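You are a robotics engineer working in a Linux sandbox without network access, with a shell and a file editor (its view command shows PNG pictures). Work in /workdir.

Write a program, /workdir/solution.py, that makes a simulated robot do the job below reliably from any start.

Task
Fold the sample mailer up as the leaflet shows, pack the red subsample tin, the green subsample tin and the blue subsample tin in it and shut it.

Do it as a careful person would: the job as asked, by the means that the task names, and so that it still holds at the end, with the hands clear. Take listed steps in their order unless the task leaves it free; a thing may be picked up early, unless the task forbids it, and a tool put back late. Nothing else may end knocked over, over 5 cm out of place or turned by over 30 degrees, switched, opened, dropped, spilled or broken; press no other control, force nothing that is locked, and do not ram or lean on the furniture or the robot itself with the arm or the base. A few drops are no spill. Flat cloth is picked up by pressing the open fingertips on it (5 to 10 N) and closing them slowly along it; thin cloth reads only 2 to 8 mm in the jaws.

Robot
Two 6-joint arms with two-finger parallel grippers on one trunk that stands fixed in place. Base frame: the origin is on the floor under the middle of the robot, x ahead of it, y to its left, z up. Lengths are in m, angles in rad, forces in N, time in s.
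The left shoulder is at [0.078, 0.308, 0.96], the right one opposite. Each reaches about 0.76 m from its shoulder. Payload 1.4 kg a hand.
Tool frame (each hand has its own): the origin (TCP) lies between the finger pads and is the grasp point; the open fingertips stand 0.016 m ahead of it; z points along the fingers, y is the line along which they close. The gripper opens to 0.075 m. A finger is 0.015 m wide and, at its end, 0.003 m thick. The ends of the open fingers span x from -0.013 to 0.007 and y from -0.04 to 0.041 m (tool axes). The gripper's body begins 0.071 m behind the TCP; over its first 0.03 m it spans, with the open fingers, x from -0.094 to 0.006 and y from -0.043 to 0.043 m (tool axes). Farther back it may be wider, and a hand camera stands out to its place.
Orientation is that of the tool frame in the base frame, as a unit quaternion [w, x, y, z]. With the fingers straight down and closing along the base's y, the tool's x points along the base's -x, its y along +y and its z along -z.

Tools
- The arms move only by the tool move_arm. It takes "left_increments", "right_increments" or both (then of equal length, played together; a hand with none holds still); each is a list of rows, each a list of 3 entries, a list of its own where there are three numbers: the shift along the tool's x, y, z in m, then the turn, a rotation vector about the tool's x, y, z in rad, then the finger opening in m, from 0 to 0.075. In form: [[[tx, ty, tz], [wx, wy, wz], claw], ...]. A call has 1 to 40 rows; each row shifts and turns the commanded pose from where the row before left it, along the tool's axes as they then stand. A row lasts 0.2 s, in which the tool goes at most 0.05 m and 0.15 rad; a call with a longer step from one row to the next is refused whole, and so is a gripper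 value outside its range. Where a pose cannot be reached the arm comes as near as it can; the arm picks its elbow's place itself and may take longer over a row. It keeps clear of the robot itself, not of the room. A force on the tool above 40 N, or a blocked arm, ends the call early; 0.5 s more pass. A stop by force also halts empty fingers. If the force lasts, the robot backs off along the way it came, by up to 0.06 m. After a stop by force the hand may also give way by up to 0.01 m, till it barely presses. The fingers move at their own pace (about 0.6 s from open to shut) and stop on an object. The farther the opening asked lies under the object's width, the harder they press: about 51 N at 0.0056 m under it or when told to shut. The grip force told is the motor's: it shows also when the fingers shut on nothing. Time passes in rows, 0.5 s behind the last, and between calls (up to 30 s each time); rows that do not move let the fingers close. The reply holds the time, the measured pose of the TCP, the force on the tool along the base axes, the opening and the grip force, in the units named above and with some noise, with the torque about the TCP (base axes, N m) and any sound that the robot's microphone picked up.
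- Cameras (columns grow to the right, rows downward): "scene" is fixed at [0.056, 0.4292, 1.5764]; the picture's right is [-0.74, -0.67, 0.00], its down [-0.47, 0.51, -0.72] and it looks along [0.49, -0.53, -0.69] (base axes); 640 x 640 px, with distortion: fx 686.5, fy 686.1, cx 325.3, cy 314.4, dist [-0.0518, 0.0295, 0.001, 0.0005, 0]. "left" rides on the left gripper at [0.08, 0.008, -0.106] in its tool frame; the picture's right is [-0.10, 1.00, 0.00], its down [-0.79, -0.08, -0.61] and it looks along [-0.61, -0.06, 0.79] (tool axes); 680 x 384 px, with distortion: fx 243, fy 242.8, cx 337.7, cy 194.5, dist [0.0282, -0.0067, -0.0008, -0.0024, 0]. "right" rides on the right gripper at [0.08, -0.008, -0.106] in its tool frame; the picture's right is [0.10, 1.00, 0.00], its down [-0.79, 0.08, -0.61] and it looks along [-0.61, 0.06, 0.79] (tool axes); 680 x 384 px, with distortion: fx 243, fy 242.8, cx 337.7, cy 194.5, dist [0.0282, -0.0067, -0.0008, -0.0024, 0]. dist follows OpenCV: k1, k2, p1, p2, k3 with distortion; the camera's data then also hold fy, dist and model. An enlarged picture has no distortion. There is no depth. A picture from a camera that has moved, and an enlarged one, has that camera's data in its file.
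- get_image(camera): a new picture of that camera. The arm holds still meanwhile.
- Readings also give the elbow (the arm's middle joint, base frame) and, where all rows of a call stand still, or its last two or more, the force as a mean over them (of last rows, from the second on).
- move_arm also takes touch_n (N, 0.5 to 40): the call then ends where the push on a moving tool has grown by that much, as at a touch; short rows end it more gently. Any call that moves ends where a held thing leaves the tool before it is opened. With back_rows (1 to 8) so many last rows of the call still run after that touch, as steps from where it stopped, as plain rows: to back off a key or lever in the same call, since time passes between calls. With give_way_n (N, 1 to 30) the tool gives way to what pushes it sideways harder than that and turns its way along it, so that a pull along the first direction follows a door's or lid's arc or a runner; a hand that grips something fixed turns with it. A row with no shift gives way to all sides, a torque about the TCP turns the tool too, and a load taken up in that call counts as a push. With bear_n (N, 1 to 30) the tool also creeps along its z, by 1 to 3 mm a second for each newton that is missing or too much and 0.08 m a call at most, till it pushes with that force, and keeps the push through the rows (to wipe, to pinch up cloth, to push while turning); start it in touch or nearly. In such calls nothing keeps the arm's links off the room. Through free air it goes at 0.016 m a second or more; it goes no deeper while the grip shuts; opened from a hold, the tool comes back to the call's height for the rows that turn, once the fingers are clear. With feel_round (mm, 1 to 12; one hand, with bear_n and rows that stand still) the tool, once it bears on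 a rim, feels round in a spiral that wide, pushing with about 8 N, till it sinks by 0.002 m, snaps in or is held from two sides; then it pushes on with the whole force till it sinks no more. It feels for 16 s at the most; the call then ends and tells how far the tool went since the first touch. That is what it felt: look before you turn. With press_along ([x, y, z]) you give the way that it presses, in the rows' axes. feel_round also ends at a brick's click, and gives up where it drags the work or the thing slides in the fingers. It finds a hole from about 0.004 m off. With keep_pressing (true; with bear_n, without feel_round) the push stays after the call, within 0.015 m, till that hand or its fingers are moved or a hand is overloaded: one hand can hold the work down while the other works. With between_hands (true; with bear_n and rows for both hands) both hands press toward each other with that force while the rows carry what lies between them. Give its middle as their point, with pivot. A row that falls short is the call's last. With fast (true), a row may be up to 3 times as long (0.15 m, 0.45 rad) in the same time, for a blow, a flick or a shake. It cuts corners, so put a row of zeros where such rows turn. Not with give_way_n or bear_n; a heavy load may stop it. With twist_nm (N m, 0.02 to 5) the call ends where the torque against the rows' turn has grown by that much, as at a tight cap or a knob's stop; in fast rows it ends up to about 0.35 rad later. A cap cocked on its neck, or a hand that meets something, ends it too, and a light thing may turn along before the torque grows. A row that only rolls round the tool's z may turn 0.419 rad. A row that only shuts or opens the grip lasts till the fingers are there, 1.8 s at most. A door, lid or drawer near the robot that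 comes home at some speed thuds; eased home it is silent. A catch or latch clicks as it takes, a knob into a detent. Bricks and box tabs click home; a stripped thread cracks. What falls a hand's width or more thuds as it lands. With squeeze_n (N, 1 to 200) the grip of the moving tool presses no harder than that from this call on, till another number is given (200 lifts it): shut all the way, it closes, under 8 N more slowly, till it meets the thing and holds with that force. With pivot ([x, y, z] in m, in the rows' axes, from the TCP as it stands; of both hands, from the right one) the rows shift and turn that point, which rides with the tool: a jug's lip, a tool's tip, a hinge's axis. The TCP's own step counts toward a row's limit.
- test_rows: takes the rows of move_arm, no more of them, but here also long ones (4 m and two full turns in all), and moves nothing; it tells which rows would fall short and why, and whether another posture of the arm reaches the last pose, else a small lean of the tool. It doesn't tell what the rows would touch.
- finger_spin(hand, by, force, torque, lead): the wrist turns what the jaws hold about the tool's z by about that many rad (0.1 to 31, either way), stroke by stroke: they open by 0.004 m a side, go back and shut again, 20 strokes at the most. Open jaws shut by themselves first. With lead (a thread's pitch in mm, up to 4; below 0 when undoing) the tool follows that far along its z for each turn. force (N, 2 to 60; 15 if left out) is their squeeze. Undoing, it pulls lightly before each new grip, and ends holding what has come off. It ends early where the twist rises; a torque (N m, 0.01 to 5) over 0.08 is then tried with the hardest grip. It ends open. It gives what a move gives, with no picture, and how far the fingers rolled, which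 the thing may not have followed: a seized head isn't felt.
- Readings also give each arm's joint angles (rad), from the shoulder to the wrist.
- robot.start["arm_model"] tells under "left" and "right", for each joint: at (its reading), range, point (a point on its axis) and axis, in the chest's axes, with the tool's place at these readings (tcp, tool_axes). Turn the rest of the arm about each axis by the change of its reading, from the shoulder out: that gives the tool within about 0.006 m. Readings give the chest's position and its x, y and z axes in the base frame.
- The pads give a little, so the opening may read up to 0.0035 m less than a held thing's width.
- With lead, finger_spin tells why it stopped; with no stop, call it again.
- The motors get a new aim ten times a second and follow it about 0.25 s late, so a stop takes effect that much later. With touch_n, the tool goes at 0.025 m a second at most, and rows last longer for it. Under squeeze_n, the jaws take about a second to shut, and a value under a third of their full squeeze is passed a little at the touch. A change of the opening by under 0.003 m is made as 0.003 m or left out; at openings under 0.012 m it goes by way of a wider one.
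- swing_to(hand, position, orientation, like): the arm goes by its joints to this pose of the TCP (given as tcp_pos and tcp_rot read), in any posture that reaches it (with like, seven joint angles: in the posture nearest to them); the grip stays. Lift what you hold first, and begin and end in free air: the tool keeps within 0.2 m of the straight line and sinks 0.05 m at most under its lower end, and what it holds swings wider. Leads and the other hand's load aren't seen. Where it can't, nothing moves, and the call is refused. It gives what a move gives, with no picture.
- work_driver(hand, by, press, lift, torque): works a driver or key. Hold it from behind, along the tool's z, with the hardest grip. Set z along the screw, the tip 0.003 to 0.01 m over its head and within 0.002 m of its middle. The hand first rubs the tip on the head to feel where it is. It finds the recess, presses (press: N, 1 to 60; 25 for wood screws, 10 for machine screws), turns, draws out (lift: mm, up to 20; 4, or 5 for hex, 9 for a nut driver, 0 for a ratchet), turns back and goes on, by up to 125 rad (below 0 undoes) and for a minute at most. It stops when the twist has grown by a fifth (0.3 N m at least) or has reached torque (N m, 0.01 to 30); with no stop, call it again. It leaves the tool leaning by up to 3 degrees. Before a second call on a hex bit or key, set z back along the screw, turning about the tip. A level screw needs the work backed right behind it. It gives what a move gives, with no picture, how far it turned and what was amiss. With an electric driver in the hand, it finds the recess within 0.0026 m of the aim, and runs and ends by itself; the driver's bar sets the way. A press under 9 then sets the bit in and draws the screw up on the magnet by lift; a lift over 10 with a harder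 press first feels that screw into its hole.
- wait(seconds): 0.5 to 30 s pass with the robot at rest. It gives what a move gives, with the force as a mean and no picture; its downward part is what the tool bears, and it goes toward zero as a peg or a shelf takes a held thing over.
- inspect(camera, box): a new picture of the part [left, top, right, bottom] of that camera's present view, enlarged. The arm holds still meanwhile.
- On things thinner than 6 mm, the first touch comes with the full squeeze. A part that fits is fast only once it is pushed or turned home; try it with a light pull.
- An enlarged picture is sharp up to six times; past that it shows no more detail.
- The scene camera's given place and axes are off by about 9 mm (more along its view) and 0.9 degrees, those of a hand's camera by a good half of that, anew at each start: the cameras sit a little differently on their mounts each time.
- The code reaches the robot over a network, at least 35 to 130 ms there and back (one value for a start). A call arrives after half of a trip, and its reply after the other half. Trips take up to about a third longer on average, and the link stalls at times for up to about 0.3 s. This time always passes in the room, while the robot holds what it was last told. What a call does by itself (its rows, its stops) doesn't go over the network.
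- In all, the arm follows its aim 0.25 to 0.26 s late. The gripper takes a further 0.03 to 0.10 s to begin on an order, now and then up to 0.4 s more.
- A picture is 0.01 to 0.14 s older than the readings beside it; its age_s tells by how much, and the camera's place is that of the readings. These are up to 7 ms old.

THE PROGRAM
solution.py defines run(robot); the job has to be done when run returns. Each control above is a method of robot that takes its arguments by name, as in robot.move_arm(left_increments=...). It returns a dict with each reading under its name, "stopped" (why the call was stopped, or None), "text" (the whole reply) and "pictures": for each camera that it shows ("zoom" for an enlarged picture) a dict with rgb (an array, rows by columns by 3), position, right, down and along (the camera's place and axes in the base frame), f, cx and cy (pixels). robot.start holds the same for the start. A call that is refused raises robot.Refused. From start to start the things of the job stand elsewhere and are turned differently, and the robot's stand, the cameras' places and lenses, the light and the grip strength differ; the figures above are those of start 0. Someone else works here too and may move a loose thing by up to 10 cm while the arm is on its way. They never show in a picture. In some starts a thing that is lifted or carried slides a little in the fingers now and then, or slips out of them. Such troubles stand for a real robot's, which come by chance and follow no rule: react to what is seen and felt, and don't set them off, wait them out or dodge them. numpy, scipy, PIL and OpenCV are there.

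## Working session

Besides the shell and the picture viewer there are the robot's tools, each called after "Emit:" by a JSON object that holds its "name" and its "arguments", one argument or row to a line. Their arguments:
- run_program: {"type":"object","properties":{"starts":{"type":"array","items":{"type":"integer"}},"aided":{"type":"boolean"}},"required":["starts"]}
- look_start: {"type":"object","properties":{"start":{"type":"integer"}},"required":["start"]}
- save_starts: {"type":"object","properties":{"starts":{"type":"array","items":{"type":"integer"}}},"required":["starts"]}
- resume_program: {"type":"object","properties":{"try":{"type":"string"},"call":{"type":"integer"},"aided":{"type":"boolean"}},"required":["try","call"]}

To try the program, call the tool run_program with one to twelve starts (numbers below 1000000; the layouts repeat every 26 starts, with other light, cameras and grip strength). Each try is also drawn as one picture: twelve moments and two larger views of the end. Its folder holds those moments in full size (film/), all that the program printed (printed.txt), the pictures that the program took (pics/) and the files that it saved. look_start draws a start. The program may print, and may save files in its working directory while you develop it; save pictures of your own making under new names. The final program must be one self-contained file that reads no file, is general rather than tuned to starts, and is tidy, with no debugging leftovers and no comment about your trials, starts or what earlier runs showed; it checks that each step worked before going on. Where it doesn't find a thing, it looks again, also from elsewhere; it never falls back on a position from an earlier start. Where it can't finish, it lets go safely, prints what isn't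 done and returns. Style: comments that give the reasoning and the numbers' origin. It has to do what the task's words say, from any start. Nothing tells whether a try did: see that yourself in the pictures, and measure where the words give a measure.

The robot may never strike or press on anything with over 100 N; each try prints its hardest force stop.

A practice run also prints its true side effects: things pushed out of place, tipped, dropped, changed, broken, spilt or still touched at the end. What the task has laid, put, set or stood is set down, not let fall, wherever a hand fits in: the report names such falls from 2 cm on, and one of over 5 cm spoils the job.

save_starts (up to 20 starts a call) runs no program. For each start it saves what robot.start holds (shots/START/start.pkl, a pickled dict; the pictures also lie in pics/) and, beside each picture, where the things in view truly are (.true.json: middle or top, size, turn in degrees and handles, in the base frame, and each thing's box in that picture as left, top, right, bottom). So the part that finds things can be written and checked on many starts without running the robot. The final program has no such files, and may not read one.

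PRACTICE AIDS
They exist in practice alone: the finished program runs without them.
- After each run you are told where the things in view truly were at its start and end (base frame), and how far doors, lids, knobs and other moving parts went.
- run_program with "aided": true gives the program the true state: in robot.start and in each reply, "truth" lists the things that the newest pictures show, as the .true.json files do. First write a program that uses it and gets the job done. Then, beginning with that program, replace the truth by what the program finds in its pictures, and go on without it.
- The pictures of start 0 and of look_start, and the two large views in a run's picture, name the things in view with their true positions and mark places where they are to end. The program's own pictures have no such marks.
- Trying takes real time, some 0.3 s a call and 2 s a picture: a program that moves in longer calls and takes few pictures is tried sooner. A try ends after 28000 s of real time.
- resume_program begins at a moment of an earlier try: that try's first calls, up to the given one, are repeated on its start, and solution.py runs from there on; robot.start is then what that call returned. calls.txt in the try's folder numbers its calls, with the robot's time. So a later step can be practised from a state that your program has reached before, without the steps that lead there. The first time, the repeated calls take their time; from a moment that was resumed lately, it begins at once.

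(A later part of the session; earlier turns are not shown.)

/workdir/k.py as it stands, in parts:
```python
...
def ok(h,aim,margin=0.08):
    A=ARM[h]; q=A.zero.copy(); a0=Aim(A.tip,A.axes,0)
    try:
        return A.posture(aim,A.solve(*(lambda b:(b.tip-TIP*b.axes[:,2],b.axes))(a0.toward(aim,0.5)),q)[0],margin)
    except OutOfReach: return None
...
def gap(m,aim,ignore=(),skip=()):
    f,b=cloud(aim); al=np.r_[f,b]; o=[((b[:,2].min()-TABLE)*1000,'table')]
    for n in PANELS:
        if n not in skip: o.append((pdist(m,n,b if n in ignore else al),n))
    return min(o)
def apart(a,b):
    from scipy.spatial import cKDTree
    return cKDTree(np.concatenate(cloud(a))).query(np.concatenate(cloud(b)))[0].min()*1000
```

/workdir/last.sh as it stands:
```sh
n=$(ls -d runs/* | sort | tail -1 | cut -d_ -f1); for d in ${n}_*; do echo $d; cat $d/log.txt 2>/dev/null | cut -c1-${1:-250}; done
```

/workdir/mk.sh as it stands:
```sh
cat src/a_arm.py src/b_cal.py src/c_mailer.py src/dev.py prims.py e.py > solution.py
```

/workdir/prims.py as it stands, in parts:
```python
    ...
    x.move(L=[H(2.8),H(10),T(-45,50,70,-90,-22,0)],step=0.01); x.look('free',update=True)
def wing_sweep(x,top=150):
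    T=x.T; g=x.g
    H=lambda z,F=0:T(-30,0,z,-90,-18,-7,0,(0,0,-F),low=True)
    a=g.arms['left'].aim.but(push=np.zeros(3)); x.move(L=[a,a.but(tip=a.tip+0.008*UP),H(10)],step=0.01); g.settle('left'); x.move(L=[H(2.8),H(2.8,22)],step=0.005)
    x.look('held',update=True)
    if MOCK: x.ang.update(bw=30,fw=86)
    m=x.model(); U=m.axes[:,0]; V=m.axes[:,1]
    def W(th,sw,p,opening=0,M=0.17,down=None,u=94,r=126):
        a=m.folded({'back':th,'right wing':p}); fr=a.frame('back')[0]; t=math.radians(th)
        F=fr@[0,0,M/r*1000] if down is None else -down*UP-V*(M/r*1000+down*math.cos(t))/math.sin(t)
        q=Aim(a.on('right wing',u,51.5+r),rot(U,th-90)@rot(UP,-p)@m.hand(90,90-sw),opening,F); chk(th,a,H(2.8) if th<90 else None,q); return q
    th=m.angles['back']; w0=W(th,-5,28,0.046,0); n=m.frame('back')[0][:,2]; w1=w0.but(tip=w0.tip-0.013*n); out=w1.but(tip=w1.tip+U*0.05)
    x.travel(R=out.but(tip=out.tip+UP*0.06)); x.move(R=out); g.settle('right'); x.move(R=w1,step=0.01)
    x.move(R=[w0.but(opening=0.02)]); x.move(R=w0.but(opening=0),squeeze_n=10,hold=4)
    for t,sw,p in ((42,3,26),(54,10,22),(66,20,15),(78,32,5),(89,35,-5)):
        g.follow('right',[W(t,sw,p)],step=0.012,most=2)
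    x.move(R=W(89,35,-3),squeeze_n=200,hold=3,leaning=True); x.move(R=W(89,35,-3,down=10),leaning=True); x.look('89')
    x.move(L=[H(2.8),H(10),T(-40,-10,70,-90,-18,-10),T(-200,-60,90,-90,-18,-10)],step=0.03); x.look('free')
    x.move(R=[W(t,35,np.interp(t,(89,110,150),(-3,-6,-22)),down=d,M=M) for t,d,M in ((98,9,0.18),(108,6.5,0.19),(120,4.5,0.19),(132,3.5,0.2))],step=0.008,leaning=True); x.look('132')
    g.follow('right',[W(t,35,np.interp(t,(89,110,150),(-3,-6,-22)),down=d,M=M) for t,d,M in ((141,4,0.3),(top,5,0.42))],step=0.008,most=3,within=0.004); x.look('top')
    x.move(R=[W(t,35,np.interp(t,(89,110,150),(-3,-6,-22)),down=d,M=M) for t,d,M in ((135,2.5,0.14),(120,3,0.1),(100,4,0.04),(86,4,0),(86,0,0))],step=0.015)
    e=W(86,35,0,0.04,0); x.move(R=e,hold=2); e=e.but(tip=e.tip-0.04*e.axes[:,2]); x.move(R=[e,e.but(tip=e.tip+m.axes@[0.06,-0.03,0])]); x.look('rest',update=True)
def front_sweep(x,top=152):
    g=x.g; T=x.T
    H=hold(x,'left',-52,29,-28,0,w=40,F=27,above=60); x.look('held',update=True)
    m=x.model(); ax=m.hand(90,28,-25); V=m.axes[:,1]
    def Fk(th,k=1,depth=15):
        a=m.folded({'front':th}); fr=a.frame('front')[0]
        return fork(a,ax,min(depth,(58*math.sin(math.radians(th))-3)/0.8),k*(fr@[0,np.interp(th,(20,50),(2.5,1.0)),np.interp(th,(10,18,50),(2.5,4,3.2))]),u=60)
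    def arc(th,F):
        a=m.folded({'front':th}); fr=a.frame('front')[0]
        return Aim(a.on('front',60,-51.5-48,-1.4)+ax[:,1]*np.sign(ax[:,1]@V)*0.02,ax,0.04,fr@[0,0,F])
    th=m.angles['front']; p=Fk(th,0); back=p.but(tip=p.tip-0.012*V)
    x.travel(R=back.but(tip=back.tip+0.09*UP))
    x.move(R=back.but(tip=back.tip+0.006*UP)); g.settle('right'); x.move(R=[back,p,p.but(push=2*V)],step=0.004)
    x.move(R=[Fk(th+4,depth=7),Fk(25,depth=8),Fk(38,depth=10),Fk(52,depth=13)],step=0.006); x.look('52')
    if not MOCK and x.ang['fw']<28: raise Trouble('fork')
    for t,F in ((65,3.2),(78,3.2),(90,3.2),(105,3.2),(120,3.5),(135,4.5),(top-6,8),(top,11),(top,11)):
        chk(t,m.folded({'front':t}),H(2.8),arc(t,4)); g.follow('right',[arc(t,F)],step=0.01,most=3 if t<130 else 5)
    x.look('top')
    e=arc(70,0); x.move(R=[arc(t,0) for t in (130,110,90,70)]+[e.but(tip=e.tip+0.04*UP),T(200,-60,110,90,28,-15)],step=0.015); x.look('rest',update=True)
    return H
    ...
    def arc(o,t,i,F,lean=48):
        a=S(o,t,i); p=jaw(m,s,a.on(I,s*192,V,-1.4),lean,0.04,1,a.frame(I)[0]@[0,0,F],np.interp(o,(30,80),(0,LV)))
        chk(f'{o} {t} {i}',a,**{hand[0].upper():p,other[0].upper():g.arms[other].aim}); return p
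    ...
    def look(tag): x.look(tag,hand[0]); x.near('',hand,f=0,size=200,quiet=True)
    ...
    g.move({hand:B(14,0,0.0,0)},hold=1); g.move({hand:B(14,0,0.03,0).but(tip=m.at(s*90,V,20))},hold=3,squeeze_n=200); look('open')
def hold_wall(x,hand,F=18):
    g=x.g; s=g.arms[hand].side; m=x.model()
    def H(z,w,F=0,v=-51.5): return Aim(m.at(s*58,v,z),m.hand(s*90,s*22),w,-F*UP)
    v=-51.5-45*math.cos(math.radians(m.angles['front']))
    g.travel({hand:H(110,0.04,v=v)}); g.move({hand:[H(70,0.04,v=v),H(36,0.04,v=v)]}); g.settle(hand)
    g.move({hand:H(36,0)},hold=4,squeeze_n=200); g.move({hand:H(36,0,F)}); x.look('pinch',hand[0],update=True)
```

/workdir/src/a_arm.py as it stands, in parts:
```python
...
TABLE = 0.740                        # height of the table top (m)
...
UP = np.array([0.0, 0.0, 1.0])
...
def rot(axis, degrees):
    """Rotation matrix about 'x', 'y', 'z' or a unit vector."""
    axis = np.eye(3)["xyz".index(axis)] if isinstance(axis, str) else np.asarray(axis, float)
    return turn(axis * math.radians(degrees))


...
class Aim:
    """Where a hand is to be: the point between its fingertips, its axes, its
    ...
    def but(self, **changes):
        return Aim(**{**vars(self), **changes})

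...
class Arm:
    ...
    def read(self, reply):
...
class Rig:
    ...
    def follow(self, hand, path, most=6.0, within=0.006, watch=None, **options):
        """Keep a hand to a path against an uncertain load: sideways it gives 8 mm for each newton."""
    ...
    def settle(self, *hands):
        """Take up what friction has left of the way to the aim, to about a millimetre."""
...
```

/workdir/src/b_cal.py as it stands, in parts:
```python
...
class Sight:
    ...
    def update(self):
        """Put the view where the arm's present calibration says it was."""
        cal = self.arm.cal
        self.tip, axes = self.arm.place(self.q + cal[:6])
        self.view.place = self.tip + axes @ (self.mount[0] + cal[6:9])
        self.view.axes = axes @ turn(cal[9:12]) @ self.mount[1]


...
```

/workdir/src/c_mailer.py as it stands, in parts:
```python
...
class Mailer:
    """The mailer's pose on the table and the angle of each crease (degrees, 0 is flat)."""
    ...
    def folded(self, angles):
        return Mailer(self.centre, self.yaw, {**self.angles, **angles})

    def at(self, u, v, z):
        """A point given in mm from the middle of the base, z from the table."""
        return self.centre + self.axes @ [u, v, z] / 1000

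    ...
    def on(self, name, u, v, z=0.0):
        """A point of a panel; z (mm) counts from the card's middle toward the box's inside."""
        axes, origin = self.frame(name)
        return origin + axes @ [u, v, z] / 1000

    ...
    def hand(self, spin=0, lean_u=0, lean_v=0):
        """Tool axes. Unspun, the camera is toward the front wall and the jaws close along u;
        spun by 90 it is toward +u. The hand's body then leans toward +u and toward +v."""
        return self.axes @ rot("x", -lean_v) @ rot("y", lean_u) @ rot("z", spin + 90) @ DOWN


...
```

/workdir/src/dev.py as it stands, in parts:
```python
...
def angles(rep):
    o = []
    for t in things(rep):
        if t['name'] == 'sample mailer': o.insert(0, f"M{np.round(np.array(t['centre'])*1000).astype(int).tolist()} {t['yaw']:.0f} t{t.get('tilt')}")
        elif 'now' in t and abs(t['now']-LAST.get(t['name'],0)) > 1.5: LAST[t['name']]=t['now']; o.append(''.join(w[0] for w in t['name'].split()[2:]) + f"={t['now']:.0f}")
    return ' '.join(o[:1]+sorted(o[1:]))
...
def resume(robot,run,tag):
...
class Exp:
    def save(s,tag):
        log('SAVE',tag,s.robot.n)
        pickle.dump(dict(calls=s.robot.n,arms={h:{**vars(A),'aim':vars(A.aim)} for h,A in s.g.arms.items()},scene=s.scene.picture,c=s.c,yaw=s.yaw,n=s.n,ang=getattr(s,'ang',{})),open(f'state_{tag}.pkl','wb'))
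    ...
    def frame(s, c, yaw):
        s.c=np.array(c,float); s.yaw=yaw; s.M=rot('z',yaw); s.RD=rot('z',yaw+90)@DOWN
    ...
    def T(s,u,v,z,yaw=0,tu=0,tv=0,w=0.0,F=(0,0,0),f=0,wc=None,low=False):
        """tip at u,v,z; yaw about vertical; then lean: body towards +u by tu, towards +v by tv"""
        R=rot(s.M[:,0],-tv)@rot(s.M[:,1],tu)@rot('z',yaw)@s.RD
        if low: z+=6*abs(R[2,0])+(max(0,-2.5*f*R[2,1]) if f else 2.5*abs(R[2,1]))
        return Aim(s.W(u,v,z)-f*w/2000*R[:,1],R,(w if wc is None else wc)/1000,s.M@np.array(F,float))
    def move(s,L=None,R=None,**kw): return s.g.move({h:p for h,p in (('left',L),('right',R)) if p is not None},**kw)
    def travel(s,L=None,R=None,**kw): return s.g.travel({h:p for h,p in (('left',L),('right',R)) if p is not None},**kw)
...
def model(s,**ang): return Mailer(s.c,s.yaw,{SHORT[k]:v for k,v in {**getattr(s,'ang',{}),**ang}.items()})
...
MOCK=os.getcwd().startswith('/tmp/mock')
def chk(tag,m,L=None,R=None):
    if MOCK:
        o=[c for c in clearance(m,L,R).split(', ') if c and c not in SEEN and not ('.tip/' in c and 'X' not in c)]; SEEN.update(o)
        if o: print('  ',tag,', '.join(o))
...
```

```bash
cd /workdir && cp prims.py old/prims_055.py && python3 - <<'E'
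s=open('prims.py').read()
a=s.index("    x.move(L=[H(2.8),H(10),T(-40,-10,70"); b=s.index('def front_sweep(')
s=s[:a]+'''    x.move(L=[H(2.8),H(10),T(-40,-10,70,-90,-18,-10),T(-200,-40,90,-90,-18,-5),T(-215,40,110,-90,-15,8)],step=0.03)
    x.move(R=[W(t,35,np.interp(t,(89,110,150),(-3,-6,-22)),down=d,M=M) for t,d,M in ((98,10,0.18),(108,8,0.19),(120,6,0.19),(135,4.5,0.22))],step=0.008,leaning=True); x.look('135',update=True)
    x.save('d0'); back_press(x,top)
def back_press(x,top=163):
    g=x.g; m=x.model(); V=m.axes[:,1]
    def P(th,F=0,gap=0):
        a=m.folded({'back':th}); p=Aim(a.on('back',-30,51.5+45,-1.4-gap)+0.002*UP,m.hand(-90,-15,8),0,-F*(UP+V*np.interp(th,(130,150),(0.27,0.05))))
        chk(f'P{th}',a,p,g.arms['right'].aim if th<140 else None); return p
    p=P(130,0,8)
    x.move(L=[p.but(tip=p.tip+0.04*UP+0.015*V),p]); x.move(L=[P(133),P(137,5)],step=0.005); x.look('on')
    a=g.arms['right'].aim.but(push=np.zeros(3)); x.move(R=a); a=a.but(opening=0.04); x.move(R=a,hold=2); x.move(R=[a.but(tip=a.tip-0.06*a.axes[:,2]),x.T(250,-20,150,80,40,0,40)]); x.look('off')
    for t,F in ((148,12),(156,17),(top,22)):
        x.move(L=P(t,F),step=0.004); x.look(str(t),'l')
    x.move(L=[P(150,6),P(135,3),P(122,2)],step=0.006)
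    e=P(122); x.move(L=[e.but(tip=e.tip+0.03*V),e.but(tip=m.at(-60,100,70)),x.T(-200,90,90,-90,-15,0)],step=0.02); x.look('rest',update=True)
'''+s[b:]
s=s.replace("def wing_sweep(x,top=150)","def wing_sweep(x,top=163)")
open('prims.py','w').write(s)
E
cat > e.py <<'E'
def run(robot):
    x=resume(robot,'051','c')
    wing_sweep(x); x.save('d')
E
sh mk.sh && python3 mock.py 15
```

```text
   30 L.body/front 4
   42 R.tip/right wing X9, R.fing/right wing X11
   78 R.fing/right wing X10
   89 R.fing/right wing 1
   P130 R.tip/right wing X7
15 call 21 the left hand cannot reach [0.478 0.012 0.828] [3]
```

```bash
cd /workdir && cat > s1.py <<'E'
exec(open('k.py').read())
m=Mailer([0.43,-0.04,TABLE],-96,{'front':70})
for u in (-30,-50):
 for sp in (-90,-75):
  for lu in (-15,-22,-30):
   o=[]
   for lv in (-5,0,5,10):
    ax=m.hand(sp,lu,lv); P=lambda th,gap=0:Aim(m.folded({'back':th}).on('back',u,96.5,-1.4-gap)+0.002*UP,ax,0)
    p=P(130,8); r=[ok('left',q) is not None for q in (p.but(tip=p.tip+0.04*UP+0.015*m.axes[:,1]),p,P(163),P(122).but(tip=P(122).tip+0.03*m.axes[:,1]))]
    o.append(f"{lv}:{''.join('.Y'[k] for k in r)} {gap(m.folded({'back':130}),P(130),ignore=('back',))[0]:.0f} {gap(m.folded({'back':120}),P(120),ignore=('back',))[0]:.0f}")
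   print(u,sp,lu,' | '.join(o))
E
python3 s1.py
```

```text
-30 -90 -15 -5:YYYY 0 0 | 0:YYYY 4 0 | 5:.YY. 4 0 | 10:..Y. 5 3
-30 -90 -22 -5:YYYY 0 0 | 0:YYYY 3 0 | 5:YYY. 4 0 | 10:.YY. 5 2
-30 -90 -30 -5:YYYY 0 0 | 0:YYYY 0 0 | 5:YYYY 4 0 | 10:YYY. 4 0
-30 -75 -15 -5:YYYY 0 0 | 0:.YY. 2 0 | 5:.YY. 3 0 | 10:..Y. 4 2
-30 -75 -22 -5:YYYY 0 0 | 0:YYYY 2 0 | 5:.YY. 3 0 | 10:..Y. 4 2
-30 -75 -30 -5:YYYY 0 0 | 0:YYYY 2 0 | 5:YYYY 3 0 | 10:.YY. 3 1
-50 -90 -15 -5:YYYY 0 0 | 0:YYYY 4 0 | 5:.YY. 4 0 | 10:..Y. 5 3
-50 -90 -22 -5:YYYY 0 0 | 0:YYYY 3 0 | 5:YYYY 4 0 | 10:.YY. 5 2
-50 -90 -30 -5:YYYY 0 0 | 0:YYYY 0 0 | 5:YYYY 4 0 | 10:YYYY 4 0
-50 -75 -15 -5:YYYY 0 0 | 0:YYYY 2 0 | 5:.YY. 3 0 | 10:..Y. 4 2
-50 -75 -22 -5:YYYY 0 0 | 0:YYYY 2 0 | 5:YYY. 3 0 | 10:.YY. 4 2
-50 -75 -30 -5:YYYY 0 0 | 0:YYYY 2 0 | 5:YYYY 3 0 | 10:.YY. 3 1
```

```bash
cd /workdir && cat > s1.py <<'E'
exec(open('k.py').read())
for c,yaw in (((0.43,-0.04),-96),((0.41,-0.02),-99)):
  m=Mailer([*c,TABLE],yaw,{'front':50,'right inner':13,'left inner':13}); U=m.axes[:,0]; print(c)
  for th in (135,150,163):
    o=[]
    for sw in (15,25,35,45):
      for p in (-10,-20,-28,-36):
        a=m.folded({'back':th,'right wing':p}); q=Aim(a.on('right wing',94,177.5),rot(U,th-90)@rot(UP,-p)@m.hand(90,90-sw),0)
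        if ok('right',q) is not None:
            g,w=gap(a,q,ignore=('right wing','lid','tuck'))
            L=Aim(a.on('back',-45,96.5,-1.4),m.hand(-90,-25,3),0)
            if g>2:o.append(f'{sw},{p}:{g:.0f}/{apart(L,q):.0f}')
    print(' ',th,*o)
  m=m.folded({'back':90})
  for th in (35,45,55,70,90,100):
    o=[]
    for h,s in (('left',-1),('right',1)):
      for lu in (10,22,35):
        a=m.folded({'front':th}); q=Aim(a.on('front',s*58,-51.5-35),rot(U,90-th)@m.hand(s*90,s*lu),0.03)
        o.append(f"{h[0]}{lu}:{gap(a,q,ignore=('front',h+' front ear'))[0]:.0f}" if ok(h,q) is not None else f'{h[0]}{lu}:--')
    print('  front',th,*o)
E
python3 s1.py
```

```text
(0.43, -0.04)
  135 15,-10:16/86 25,-10:16/86 25,-20:16/84 35,-10:21/85 35,-20:21/83 35,-28:21/82 45,-10:18/83 45,-20:18/82 45,-28:17/80 45,-36:16/79
  150 15,-10:16/99 25,-10:16/98 25,-20:16/96 35,-20:21/96 35,-28:21/95 35,-36:21/93 45,-20:18/95 45,-28:17/94 45,-36:16/93
  163 35,-36:3/105
  front 35 l10:18 l22:15 l35:11 r10:18 r22:15 r35:--
  front 45 l10:30 l22:26 l35:19 r10:30 r22:26 r35:19
  front 55 l10:30 l22:26 l35:19 r10:30 r22:26 r35:19
  front 70 l10:30 l22:26 l35:19 r10:30 r22:26 r35:19
  front 90 l10:30 l22:26 l35:19 r10:30 r22:26 r35:19
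  front 100 l10:4 l22:7 l35:15 r10:4 r22:7 r35:16
(0.41, -0.02)
  135 15,-10:16/86 15,-20:16/85 25,-10:16/86 25,-20:16/84 25,-28:16/83 25,-36:16/81 35,-10:21/85 35,-20:21/83 35,-28:21/82 35,-36:21/80 45,-10:18/83 45,-20:18/82 45,-28:17/80 45,-36:16/79
  150 15,-20:16/97 15,-28:16/95 25,-20:16/96 25,-28:16/95 25,-36:16/94 35,-20:21/96 35,-28:21/95 35,-36:21/93 45,-20:18/95 45,-28:17/94 45,-36:16/93
  163 25,-28:3/108 25,-36:4/104 35,-36:3/105
  front 35 l10:18 l22:15 l35:-- r10:18 r22:15 r35:--
  front 45 l10:30 l22:26 l35:19 r10:30 r22:26 r35:19
  front 55 l10:30 l22:26 l35:19 r10:30 r22:26 r35:19
  front 70 l10:30 l22:26 l35:19 r10:30 r22:26 r35:19
  front 90 l10:30 l22:26 l35:19 r10:30 r22:26 r35:19
  front 100 l10:4 l22:7 l35:15 r10:4 r22:7 r35:16
```

```bash
cd /workdir && python3 - <<'E'
s=open('prims.py').read()
a=s.index("    x.move(R=[W(t,35,np.interp(t,(89,110,150),(-3,-6,-22)),down=d,M=M) for t,d,M in ((98,10"); b=s.index('def front_sweep(')
s=s[:a]+'''    Wd=lambda t,d,M:W(t,35,np.interp(t,(89,110,150),(-3,-6,-22)),down=d,M=M)
    x.move(R=[Wd(*k) for k in ((98,10,0.18),(108,8,0.19),(120,6,0.19),(140,4.5,0.24))],step=0.008,leaning=True); x.look('140',update=True)
    x.save('d0'); back_press(x,top)
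    x.move(R=Wd(134,3,0.16))
    x.move(R=[Wd(*k) for k in ((120,5,0.12),(105,7,0.06),(94,7,0),(94,0,0))],step=0.012)
    e=W(94,35,0,0.04,0); x.move(R=e,hold=2); e=e.but(tip=e.tip-0.04*e.axes[:,2]); x.move(R=[e,e.but(tip=e.tip+m.axes@[0.06,-0.03,0])]); x.look('rest',update=True)
def back_press(x,top=163):
    g=x.g; m=x.model(); V=m.axes[:,1]
    def P(th,F=0,gap=0):
        a=m.folded({'back':th}); p=Aim(a.on('back',-45,51.5+45,-1.4-gap)+0.003*UP,m.hand(-90,-25,3),0,-F*(UP+V*np.interp(th,(130,150),(0.27,0.05))))
        chk(f'P{th}',a,p); return p
    p=P(134,0,8); out=p.but(tip=p.tip+0.02*UP+0.01*V)
    x.move(L=[out.but(tip=out.tip-0.1*m.axes[:,0]+0.02*UP),out,p]); x.move(L=[P(136),P(140,7)],step=0.005); x.look('on')
    grip=g.arms['right'].aim; a=grip.but(push=np.zeros(3)); x.move(R=a); a=a.but(opening=0.036); x.move(R=a,hold=2); x.move(R=a.but(tip=a.tip-0.06*a.axes[:,2])); x.look('off')
    for t,F in ((150,13),(157,18),(top,22)):
        x.move(L=P(t,F),step=0.004); x.look(str(t),'l')
    x.move(L=[P(152,6),P(140,4)],step=0.006); x.look('back')
    x.move(R=a); x.move(R=a.but(opening=0),hold=4); x.move(R=grip)
    x.move(L=[P(136),p,out,out.but(tip=out.tip-0.1*m.axes[:,0]+0.02*UP),x.T(-240,20,110,-90,-20,0)],step=0.02); x.look('left')
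def poke_back(x,hand,top=97):
    g=x.g; s=g.arms[hand].side; m=x.model(); U=m.axes[:,0]*s
    def K(th,F=0,gap=0):
        a=m.folded({'back':th}); fr=a.frame('back')[0]; ax=rot(m.axes[:,0],th-90)@m.hand(s*90,s*58)
        p=Aim(a.on('lid',s*92,51.5+112,-1.4-gap+20),ax,0.04,fr[:,2]*F); chk(f'K{th}',a,**{hand[0].upper():p}); return p
    th=m.angles['back']; p=K(th,0,15); out=p.but(tip=p.tip-0.06*p.axes[:,2])
    g.travel({hand:out}); g.move({hand:p}); g.follow(hand,[K(top,0.8)],step=0.008,most=1); x.look('poke',hand[0])
    g.move({hand:K(84,0,4)},step=0.008); p=g.arms[hand].aim; g.move({hand:p.but(tip=p.tip-0.06*p.axes[:,2])}); x.look('rest',hand[0],update=True)
'''+s[b:]
s=s.replace("def front_sweep(x,top=152)","def front_sweep(x,top=104)")
s=s.replace("for t,F in ((65,3.2),(78,3.2),(90,3.2),(105,3.2),(120,3.5),(135,4.5),(top-6,8),(top,11),(top,11)):","for t,F in ((65,3.2),(78,3.2),(90,3.2),(top,3.2)):")
s=s.replace("e=arc(70,0); x.move(R=[arc(t,0) for t in (130,110,90,70)]","e=arc(42,0); x.move(R=[arc(t,0) for t in (90,70,55)]+[e]")
s=s.replace("+[e]+[e.but","+[e,e.but")
a=s.index('def hold_wall(')
s=s[:a]+'''def hold_wall(x,hand,F=18,to=88):
    g=x.g; s=g.arms[hand].side; m=x.model()
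    def H(th,w,F=0,h=35,M=0):
        a=m.folded({'front':th}); p=Aim(a.on('front',s*58,-51.5-h),rot(m.axes[:,0],90-th)@m.hand(s*90,s*22),w,-F*UP); chk(f'H{th}',a,**{hand[0].upper():p}); return p
    th=m.angles['front']
    g.travel({hand:H(th,0.04,h=100)}); g.move({hand:[H(th,0.04,h=65),H(th,0.04)]}); g.settle(hand)
    g.move({hand:H(th,0)},hold=4,squeeze_n=200)
    g.move({hand:[H(t,0,f) for t,f in ((th,4),((th+to)/2,8),(to,10),(to,F))]},swing=0.06); x.look('pinch',hand[0],update=True)
    return H
'''
open('prims.py','w').write(s)
E
cat > e.py <<'E'
def run(robot):
    x=resume(robot,'043','b'); x.look('b',update=True)
    front_sweep(x); x.save('c'); wing_sweep(x); x.save('d')
    if MOCK: x.ang.update(bw=90,fw=50)
    hold_wall(x,'left'); x.save('e')
E
sed -i 's/x.ang.update(bw=30,fw=86)/x.ang.update(bw=30,fw=50)/' prims.py
sh mk.sh && python3 mock.py 15
```

```text
   65 R.tip/front X7
   78 R.tip/front X10
   104 R.tip/front X0
   42 R.tip/right wing X9, R.fing/right wing X11
   78 R.fing/right wing X10
   89 R.fing/right wing 1
   H50 L.tip/front X9, L.fing/front 3
15 ok 61 102
```

Emit:
{"name": "resume_program", "arguments": {
  "try": "043_start15",
  "call": 50,
  "aided": true
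}}

```text
start 15: the program crashed; ended at 168 s after 57 calls; force stops 0; side effects: mailer back is still touched; picture: runs/056_start15/film.png
truly, at the start (base frame, m): sample mailer middle [0.427, -0.042, 0.741], turned -97.0 degrees; subsample tin middle [0.498, 0.216, 0.749], turned -120.0 degrees; sample mailer inside top [0.431, -0.042, 0.743], turned -97.0 degrees; subsample tin middle [0.609, 0.157, 0.749], turned -179.0 degrees; subsample tin middle [0.563, -0.313, 0.749], turned -100.0 degrees; sample mailer left front ear middle [0.361, 0.079, 0.741], turned to -0.0 degrees (shut 90.0, open 0.0); sample mailer left inner wall middle [0.448, 0.144, 0.741], turned to -0.0 degrees (shut 90.0, open 0.0); sample mailer left wall top middle [0.445, 0.112, 0.741], turned to -0.0 degrees (shut 90.0, open 0.0); sample mailer left outer wall middle [0.441, 0.08, 0.741], turned to -0.0 degrees (shut 90.0, open 0.0); sample mailer right front ear middle [0.336, -0.144, 0.741], turned to -0.0 degrees (shut 90.0, open 0.0); sample mailer front wall middle [0.347, -0.032, 0.741], turned to 0.0 degrees (shut 90.0, open 0.0); sample mailer right outer wall middle [0.413, -0.163, 0.741], turned to -0.0 degrees (shut 90.0, open 0.0); sample mailer left back ear middle [0.518, 0.061, 0.741], turned to 0.0 degrees (shut 90.0, open 0.0); sample mailer right wall top middle [0.409, -0.195, 0.741], turned to -0.0 degrees (shut 90.0, open 0.0); sample mailer right inner wall middle [0.406, -0.227, 0.741], turned to -0.0 degrees (shut 90.0, open 0.0); sample mailer right back ear middle [0.493, -0.162, 0.741], turned to 0.0 degrees (shut 90.0, open 0.0)
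truly, at the end (base frame, m): sample mailer middle [0.423, -0.037, 0.741], turned -89.0 degrees; subsample tin middle [0.498, 0.216, 0.749], turned -120.0 degrees; sample mailer inside top [0.427, -0.037, 0.743], turned -89.0 degrees; subsample tin middle [0.609, 0.157, 0.749], turned -179.0 degrees; subsample tin middle [0.563, -0.313, 0.749], turned -100.0 degrees; sample mailer right lid wing middle [0.397, -0.14, 0.816], turned to -2.3 degrees (shut 90.0, open 0.0); sample mailer back wall middle [0.453, -0.037, 0.762], turned to 136.3 degrees (shut 90.0, open 0.0); sample mailer left back ear middle [0.454, 0.076, 0.762], turned to -3.5 degrees (shut 90.0, open 0.0); sample mailer lid middle [0.396, -0.037, 0.815], turned to 1.0 degrees (shut 90.0, open 0.0); sample mailer left lid wing middle [0.394, 0.066, 0.815], turned to 0.5 degrees (shut 90.0, open 0.0); sample mailer left outer wall middle [0.421, 0.085, 0.742], turned to 0.1 degrees (shut 90.0, open 0.0); sample mailer right front ear middle [0.345, -0.15, 0.747], turned to 0.1 degrees (shut 90.0, open 0.0); sample mailer right outer wall middle [0.424, -0.16, 0.742], turned to 0.1 degrees (shut 90.0, open 0.0); sample mailer right back ear middle [0.456, -0.149, 0.762], turned to -3.5 degrees (shut 90.0, open 0.0); sample mailer right wall top middle [0.424, -0.192, 0.742], turned to -0.6 degrees (shut 90.0, open 0.0); sample mailer left wall top middle [0.421, 0.118, 0.742], turned to -0.8 degrees (shut 90.0, open 0.0)
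truly, parts that move: sample mailer left front ear turns from 90 (shut) to 0 (open) degrees: -0 at the start, -0 to -0 on the way, 0 at the end; sample mailer left inner wall turns from 90 (shut) to 0 (open) degrees: -0 at the start, -0 to 13.4 on the way, 13.4 at the end; sample mailer left wall top turns from 90 (shut) to 0 (open) degrees: -0 at the start, -0.8 to -0 on the way, -0.8 at the end; sample mailer left outer wall turns from 90 (shut) to 0 (open) degrees: -0 at the start, -0 to 1.2 on the way, 0.1 at the end; sample mailer right front ear turns from 90 (shut) to 0 (open) degrees: -0 at the start, -0 to 0.1 on the way, 0.1 at the end; sample mailer front wall turns from 90 (shut) to 0 (open) degrees: 0 at the start, 0 to 28 on the way, 10.4 at the end; sample mailer right outer wall turns from 90 (shut) to 0 (open) degrees: -0 at the start, -0 to 1.1 on the way, 0.1 at the end; sample mailer left back ear turns from 90 (shut) to 0 (open) degrees: 0 at the start, -3.5 to 0.3 on the way, -3.5 at the end
Traceback (most recent call last):
  File "solution.py", line 979, in run
    front_sweep(x); x.save('c'); wing_sweep(x); x.save('d')
                                 ~~~~~~~~~~^^^
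  File "solution.py", line 852, in wing_sweep
    x.save('d0'); back_press(x,top)
                  ~~~~~~~~~~^^^^^^^
  File "solution.py", line 863, in back_press
    grip=g.arms['right'].aim; a=grip.but(push=np.zeros(3)); x.move(R=a); a=a.but(opening=0.036); x.move(R=a,hold=2); x.move(R=a.but(tip=a.tip-0.06*a.axes[:,2])); x.look('off')
                                                                                                                     ~~~~~~^^^^^^^^^^^^^^^^^^^^^^^^^^^^^^^^^^^^^
  File "solution.py", line 724, in move
    def move(s,L=None,R=None,**kw): return s.g.move({h:p for h,p in (('left',L),('right',R)) if p is not None},**kw)
                                           ~~~~~~~~^^^^^^^^^^^^^^^^^^^^^^^^^^^^^^^^^^^^^^^^^^^^^^^^^^^^^^^^^^^^^^^^^
  File "solution.py", line 279, in move
    poses[hand].append(self.arms[hand].command_for(aim) + (aim.opening,))
                       ~~~~~~~~~~~~~~~~~~~~~~~~~~~^^^^^
  File "solution.py", line 189, in command_for
    q = self.posture(aim, self.q)
  File "solution.py", line 157, in posture
    raise OutOfReach(f"the {self.hand} hand cannot reach {np.round(aim.tip, 3)}")
<run_path>.OutOfReach: the right hand cannot reach [ 0.37  -0.181  0.859]
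```

```bash
cd /workdir && sh last.sh
```

```text
runs/056_start15
b | l e[1 -5 -1] w0.0 g41 F[4 8 -0] P[0.0 0.0 0.0] | r e[2 0 1] w0.0 g42 F[-0 -7 -1] P[0.0 0.0 0.0] | M[435, -41, 769] -96 t32 bw=32 fw=11 liw=13 riw=13
held | l e[2 -7 -9] w39.9 g0 F[4 2 29] P[0.0 0.0 -27.0] | r e[2 1 1] w0.0 g42 F[-2 -5 -1] P[0.0 0.0 0.0] | M[427, -40, 741] -96 t0
52 | l e[1 -6 -9] w40.0 g0 F[3 3 28] P[0.0 0.0 -27.0] | r e[9 -13 -13] w40.4 g2 F[-0 -6 -7] P[0.0 3.1 1.2] | M[430, -42, 742] -94 t0 bw=30 fw=28
top | l e[1 -5 -9] w40.0 g0 F[2 2 29] P[0.0 0.0 -27.0] | r e[2 1 -0] w40.0 g0 F[2 -5 1] P[0.4 0.2 -0.2] | M[434, -43, 741] -92 t0 fw=10
rest | l e[1 -5 -9] w40.0 g1 F[1 3 28] P[0.0 0.0 -27.0] | r e[-1 -0 3] w0.0 g41 F[-2 -2 -3] P[0.0 0.0 0.0] | M[434, -43, 741] -92 t0
SAVE c 75
held | l e[2 -6 -5] w0.0 g42 F[1 -2 24] P[0.0 -0.0 -22.0] | r e[-1 1 5] w0.0 g41 F[-1 -1 -2] P[0.0 0.0 0.0] | M[434, -43, 741] -92 t0
89 | l e[2 -7 -5] w0.0 g42 F[1 1 24] P[0.0 -0.0 -22.0] | r e[3 7 -3] w2.1 g54 F[-1 5 13] P[0.1 0.2 -9.2] | M[433, -43, 741] -92 t0 bw=79 l=10 rlw=-2 tf=-4
140 | l e[1 1 0] w0.0 g41 F[-2 -9 -1] P[0.0 0.0 0.0] | r e[3 4 3] w2.0 g54 F[1 0 4] P[-0.2 3.3 -3.5] | M[431, -45, 741] -92 t0 bw=134 l=6 rlw=-18 tf=-1
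SAVE d0 102
on | l e[2 5 -3] w0.0 g42 F[4 10 4] P[0.0 -1.1 -7.0] | r e[4 2 1] w2.0 g54 F[0 0 3] P[-0.2 3.3 -3.5] | M[432, -45, 741] -93 t0 bw=137 l=4 lbe=-2 rbe=-2
```

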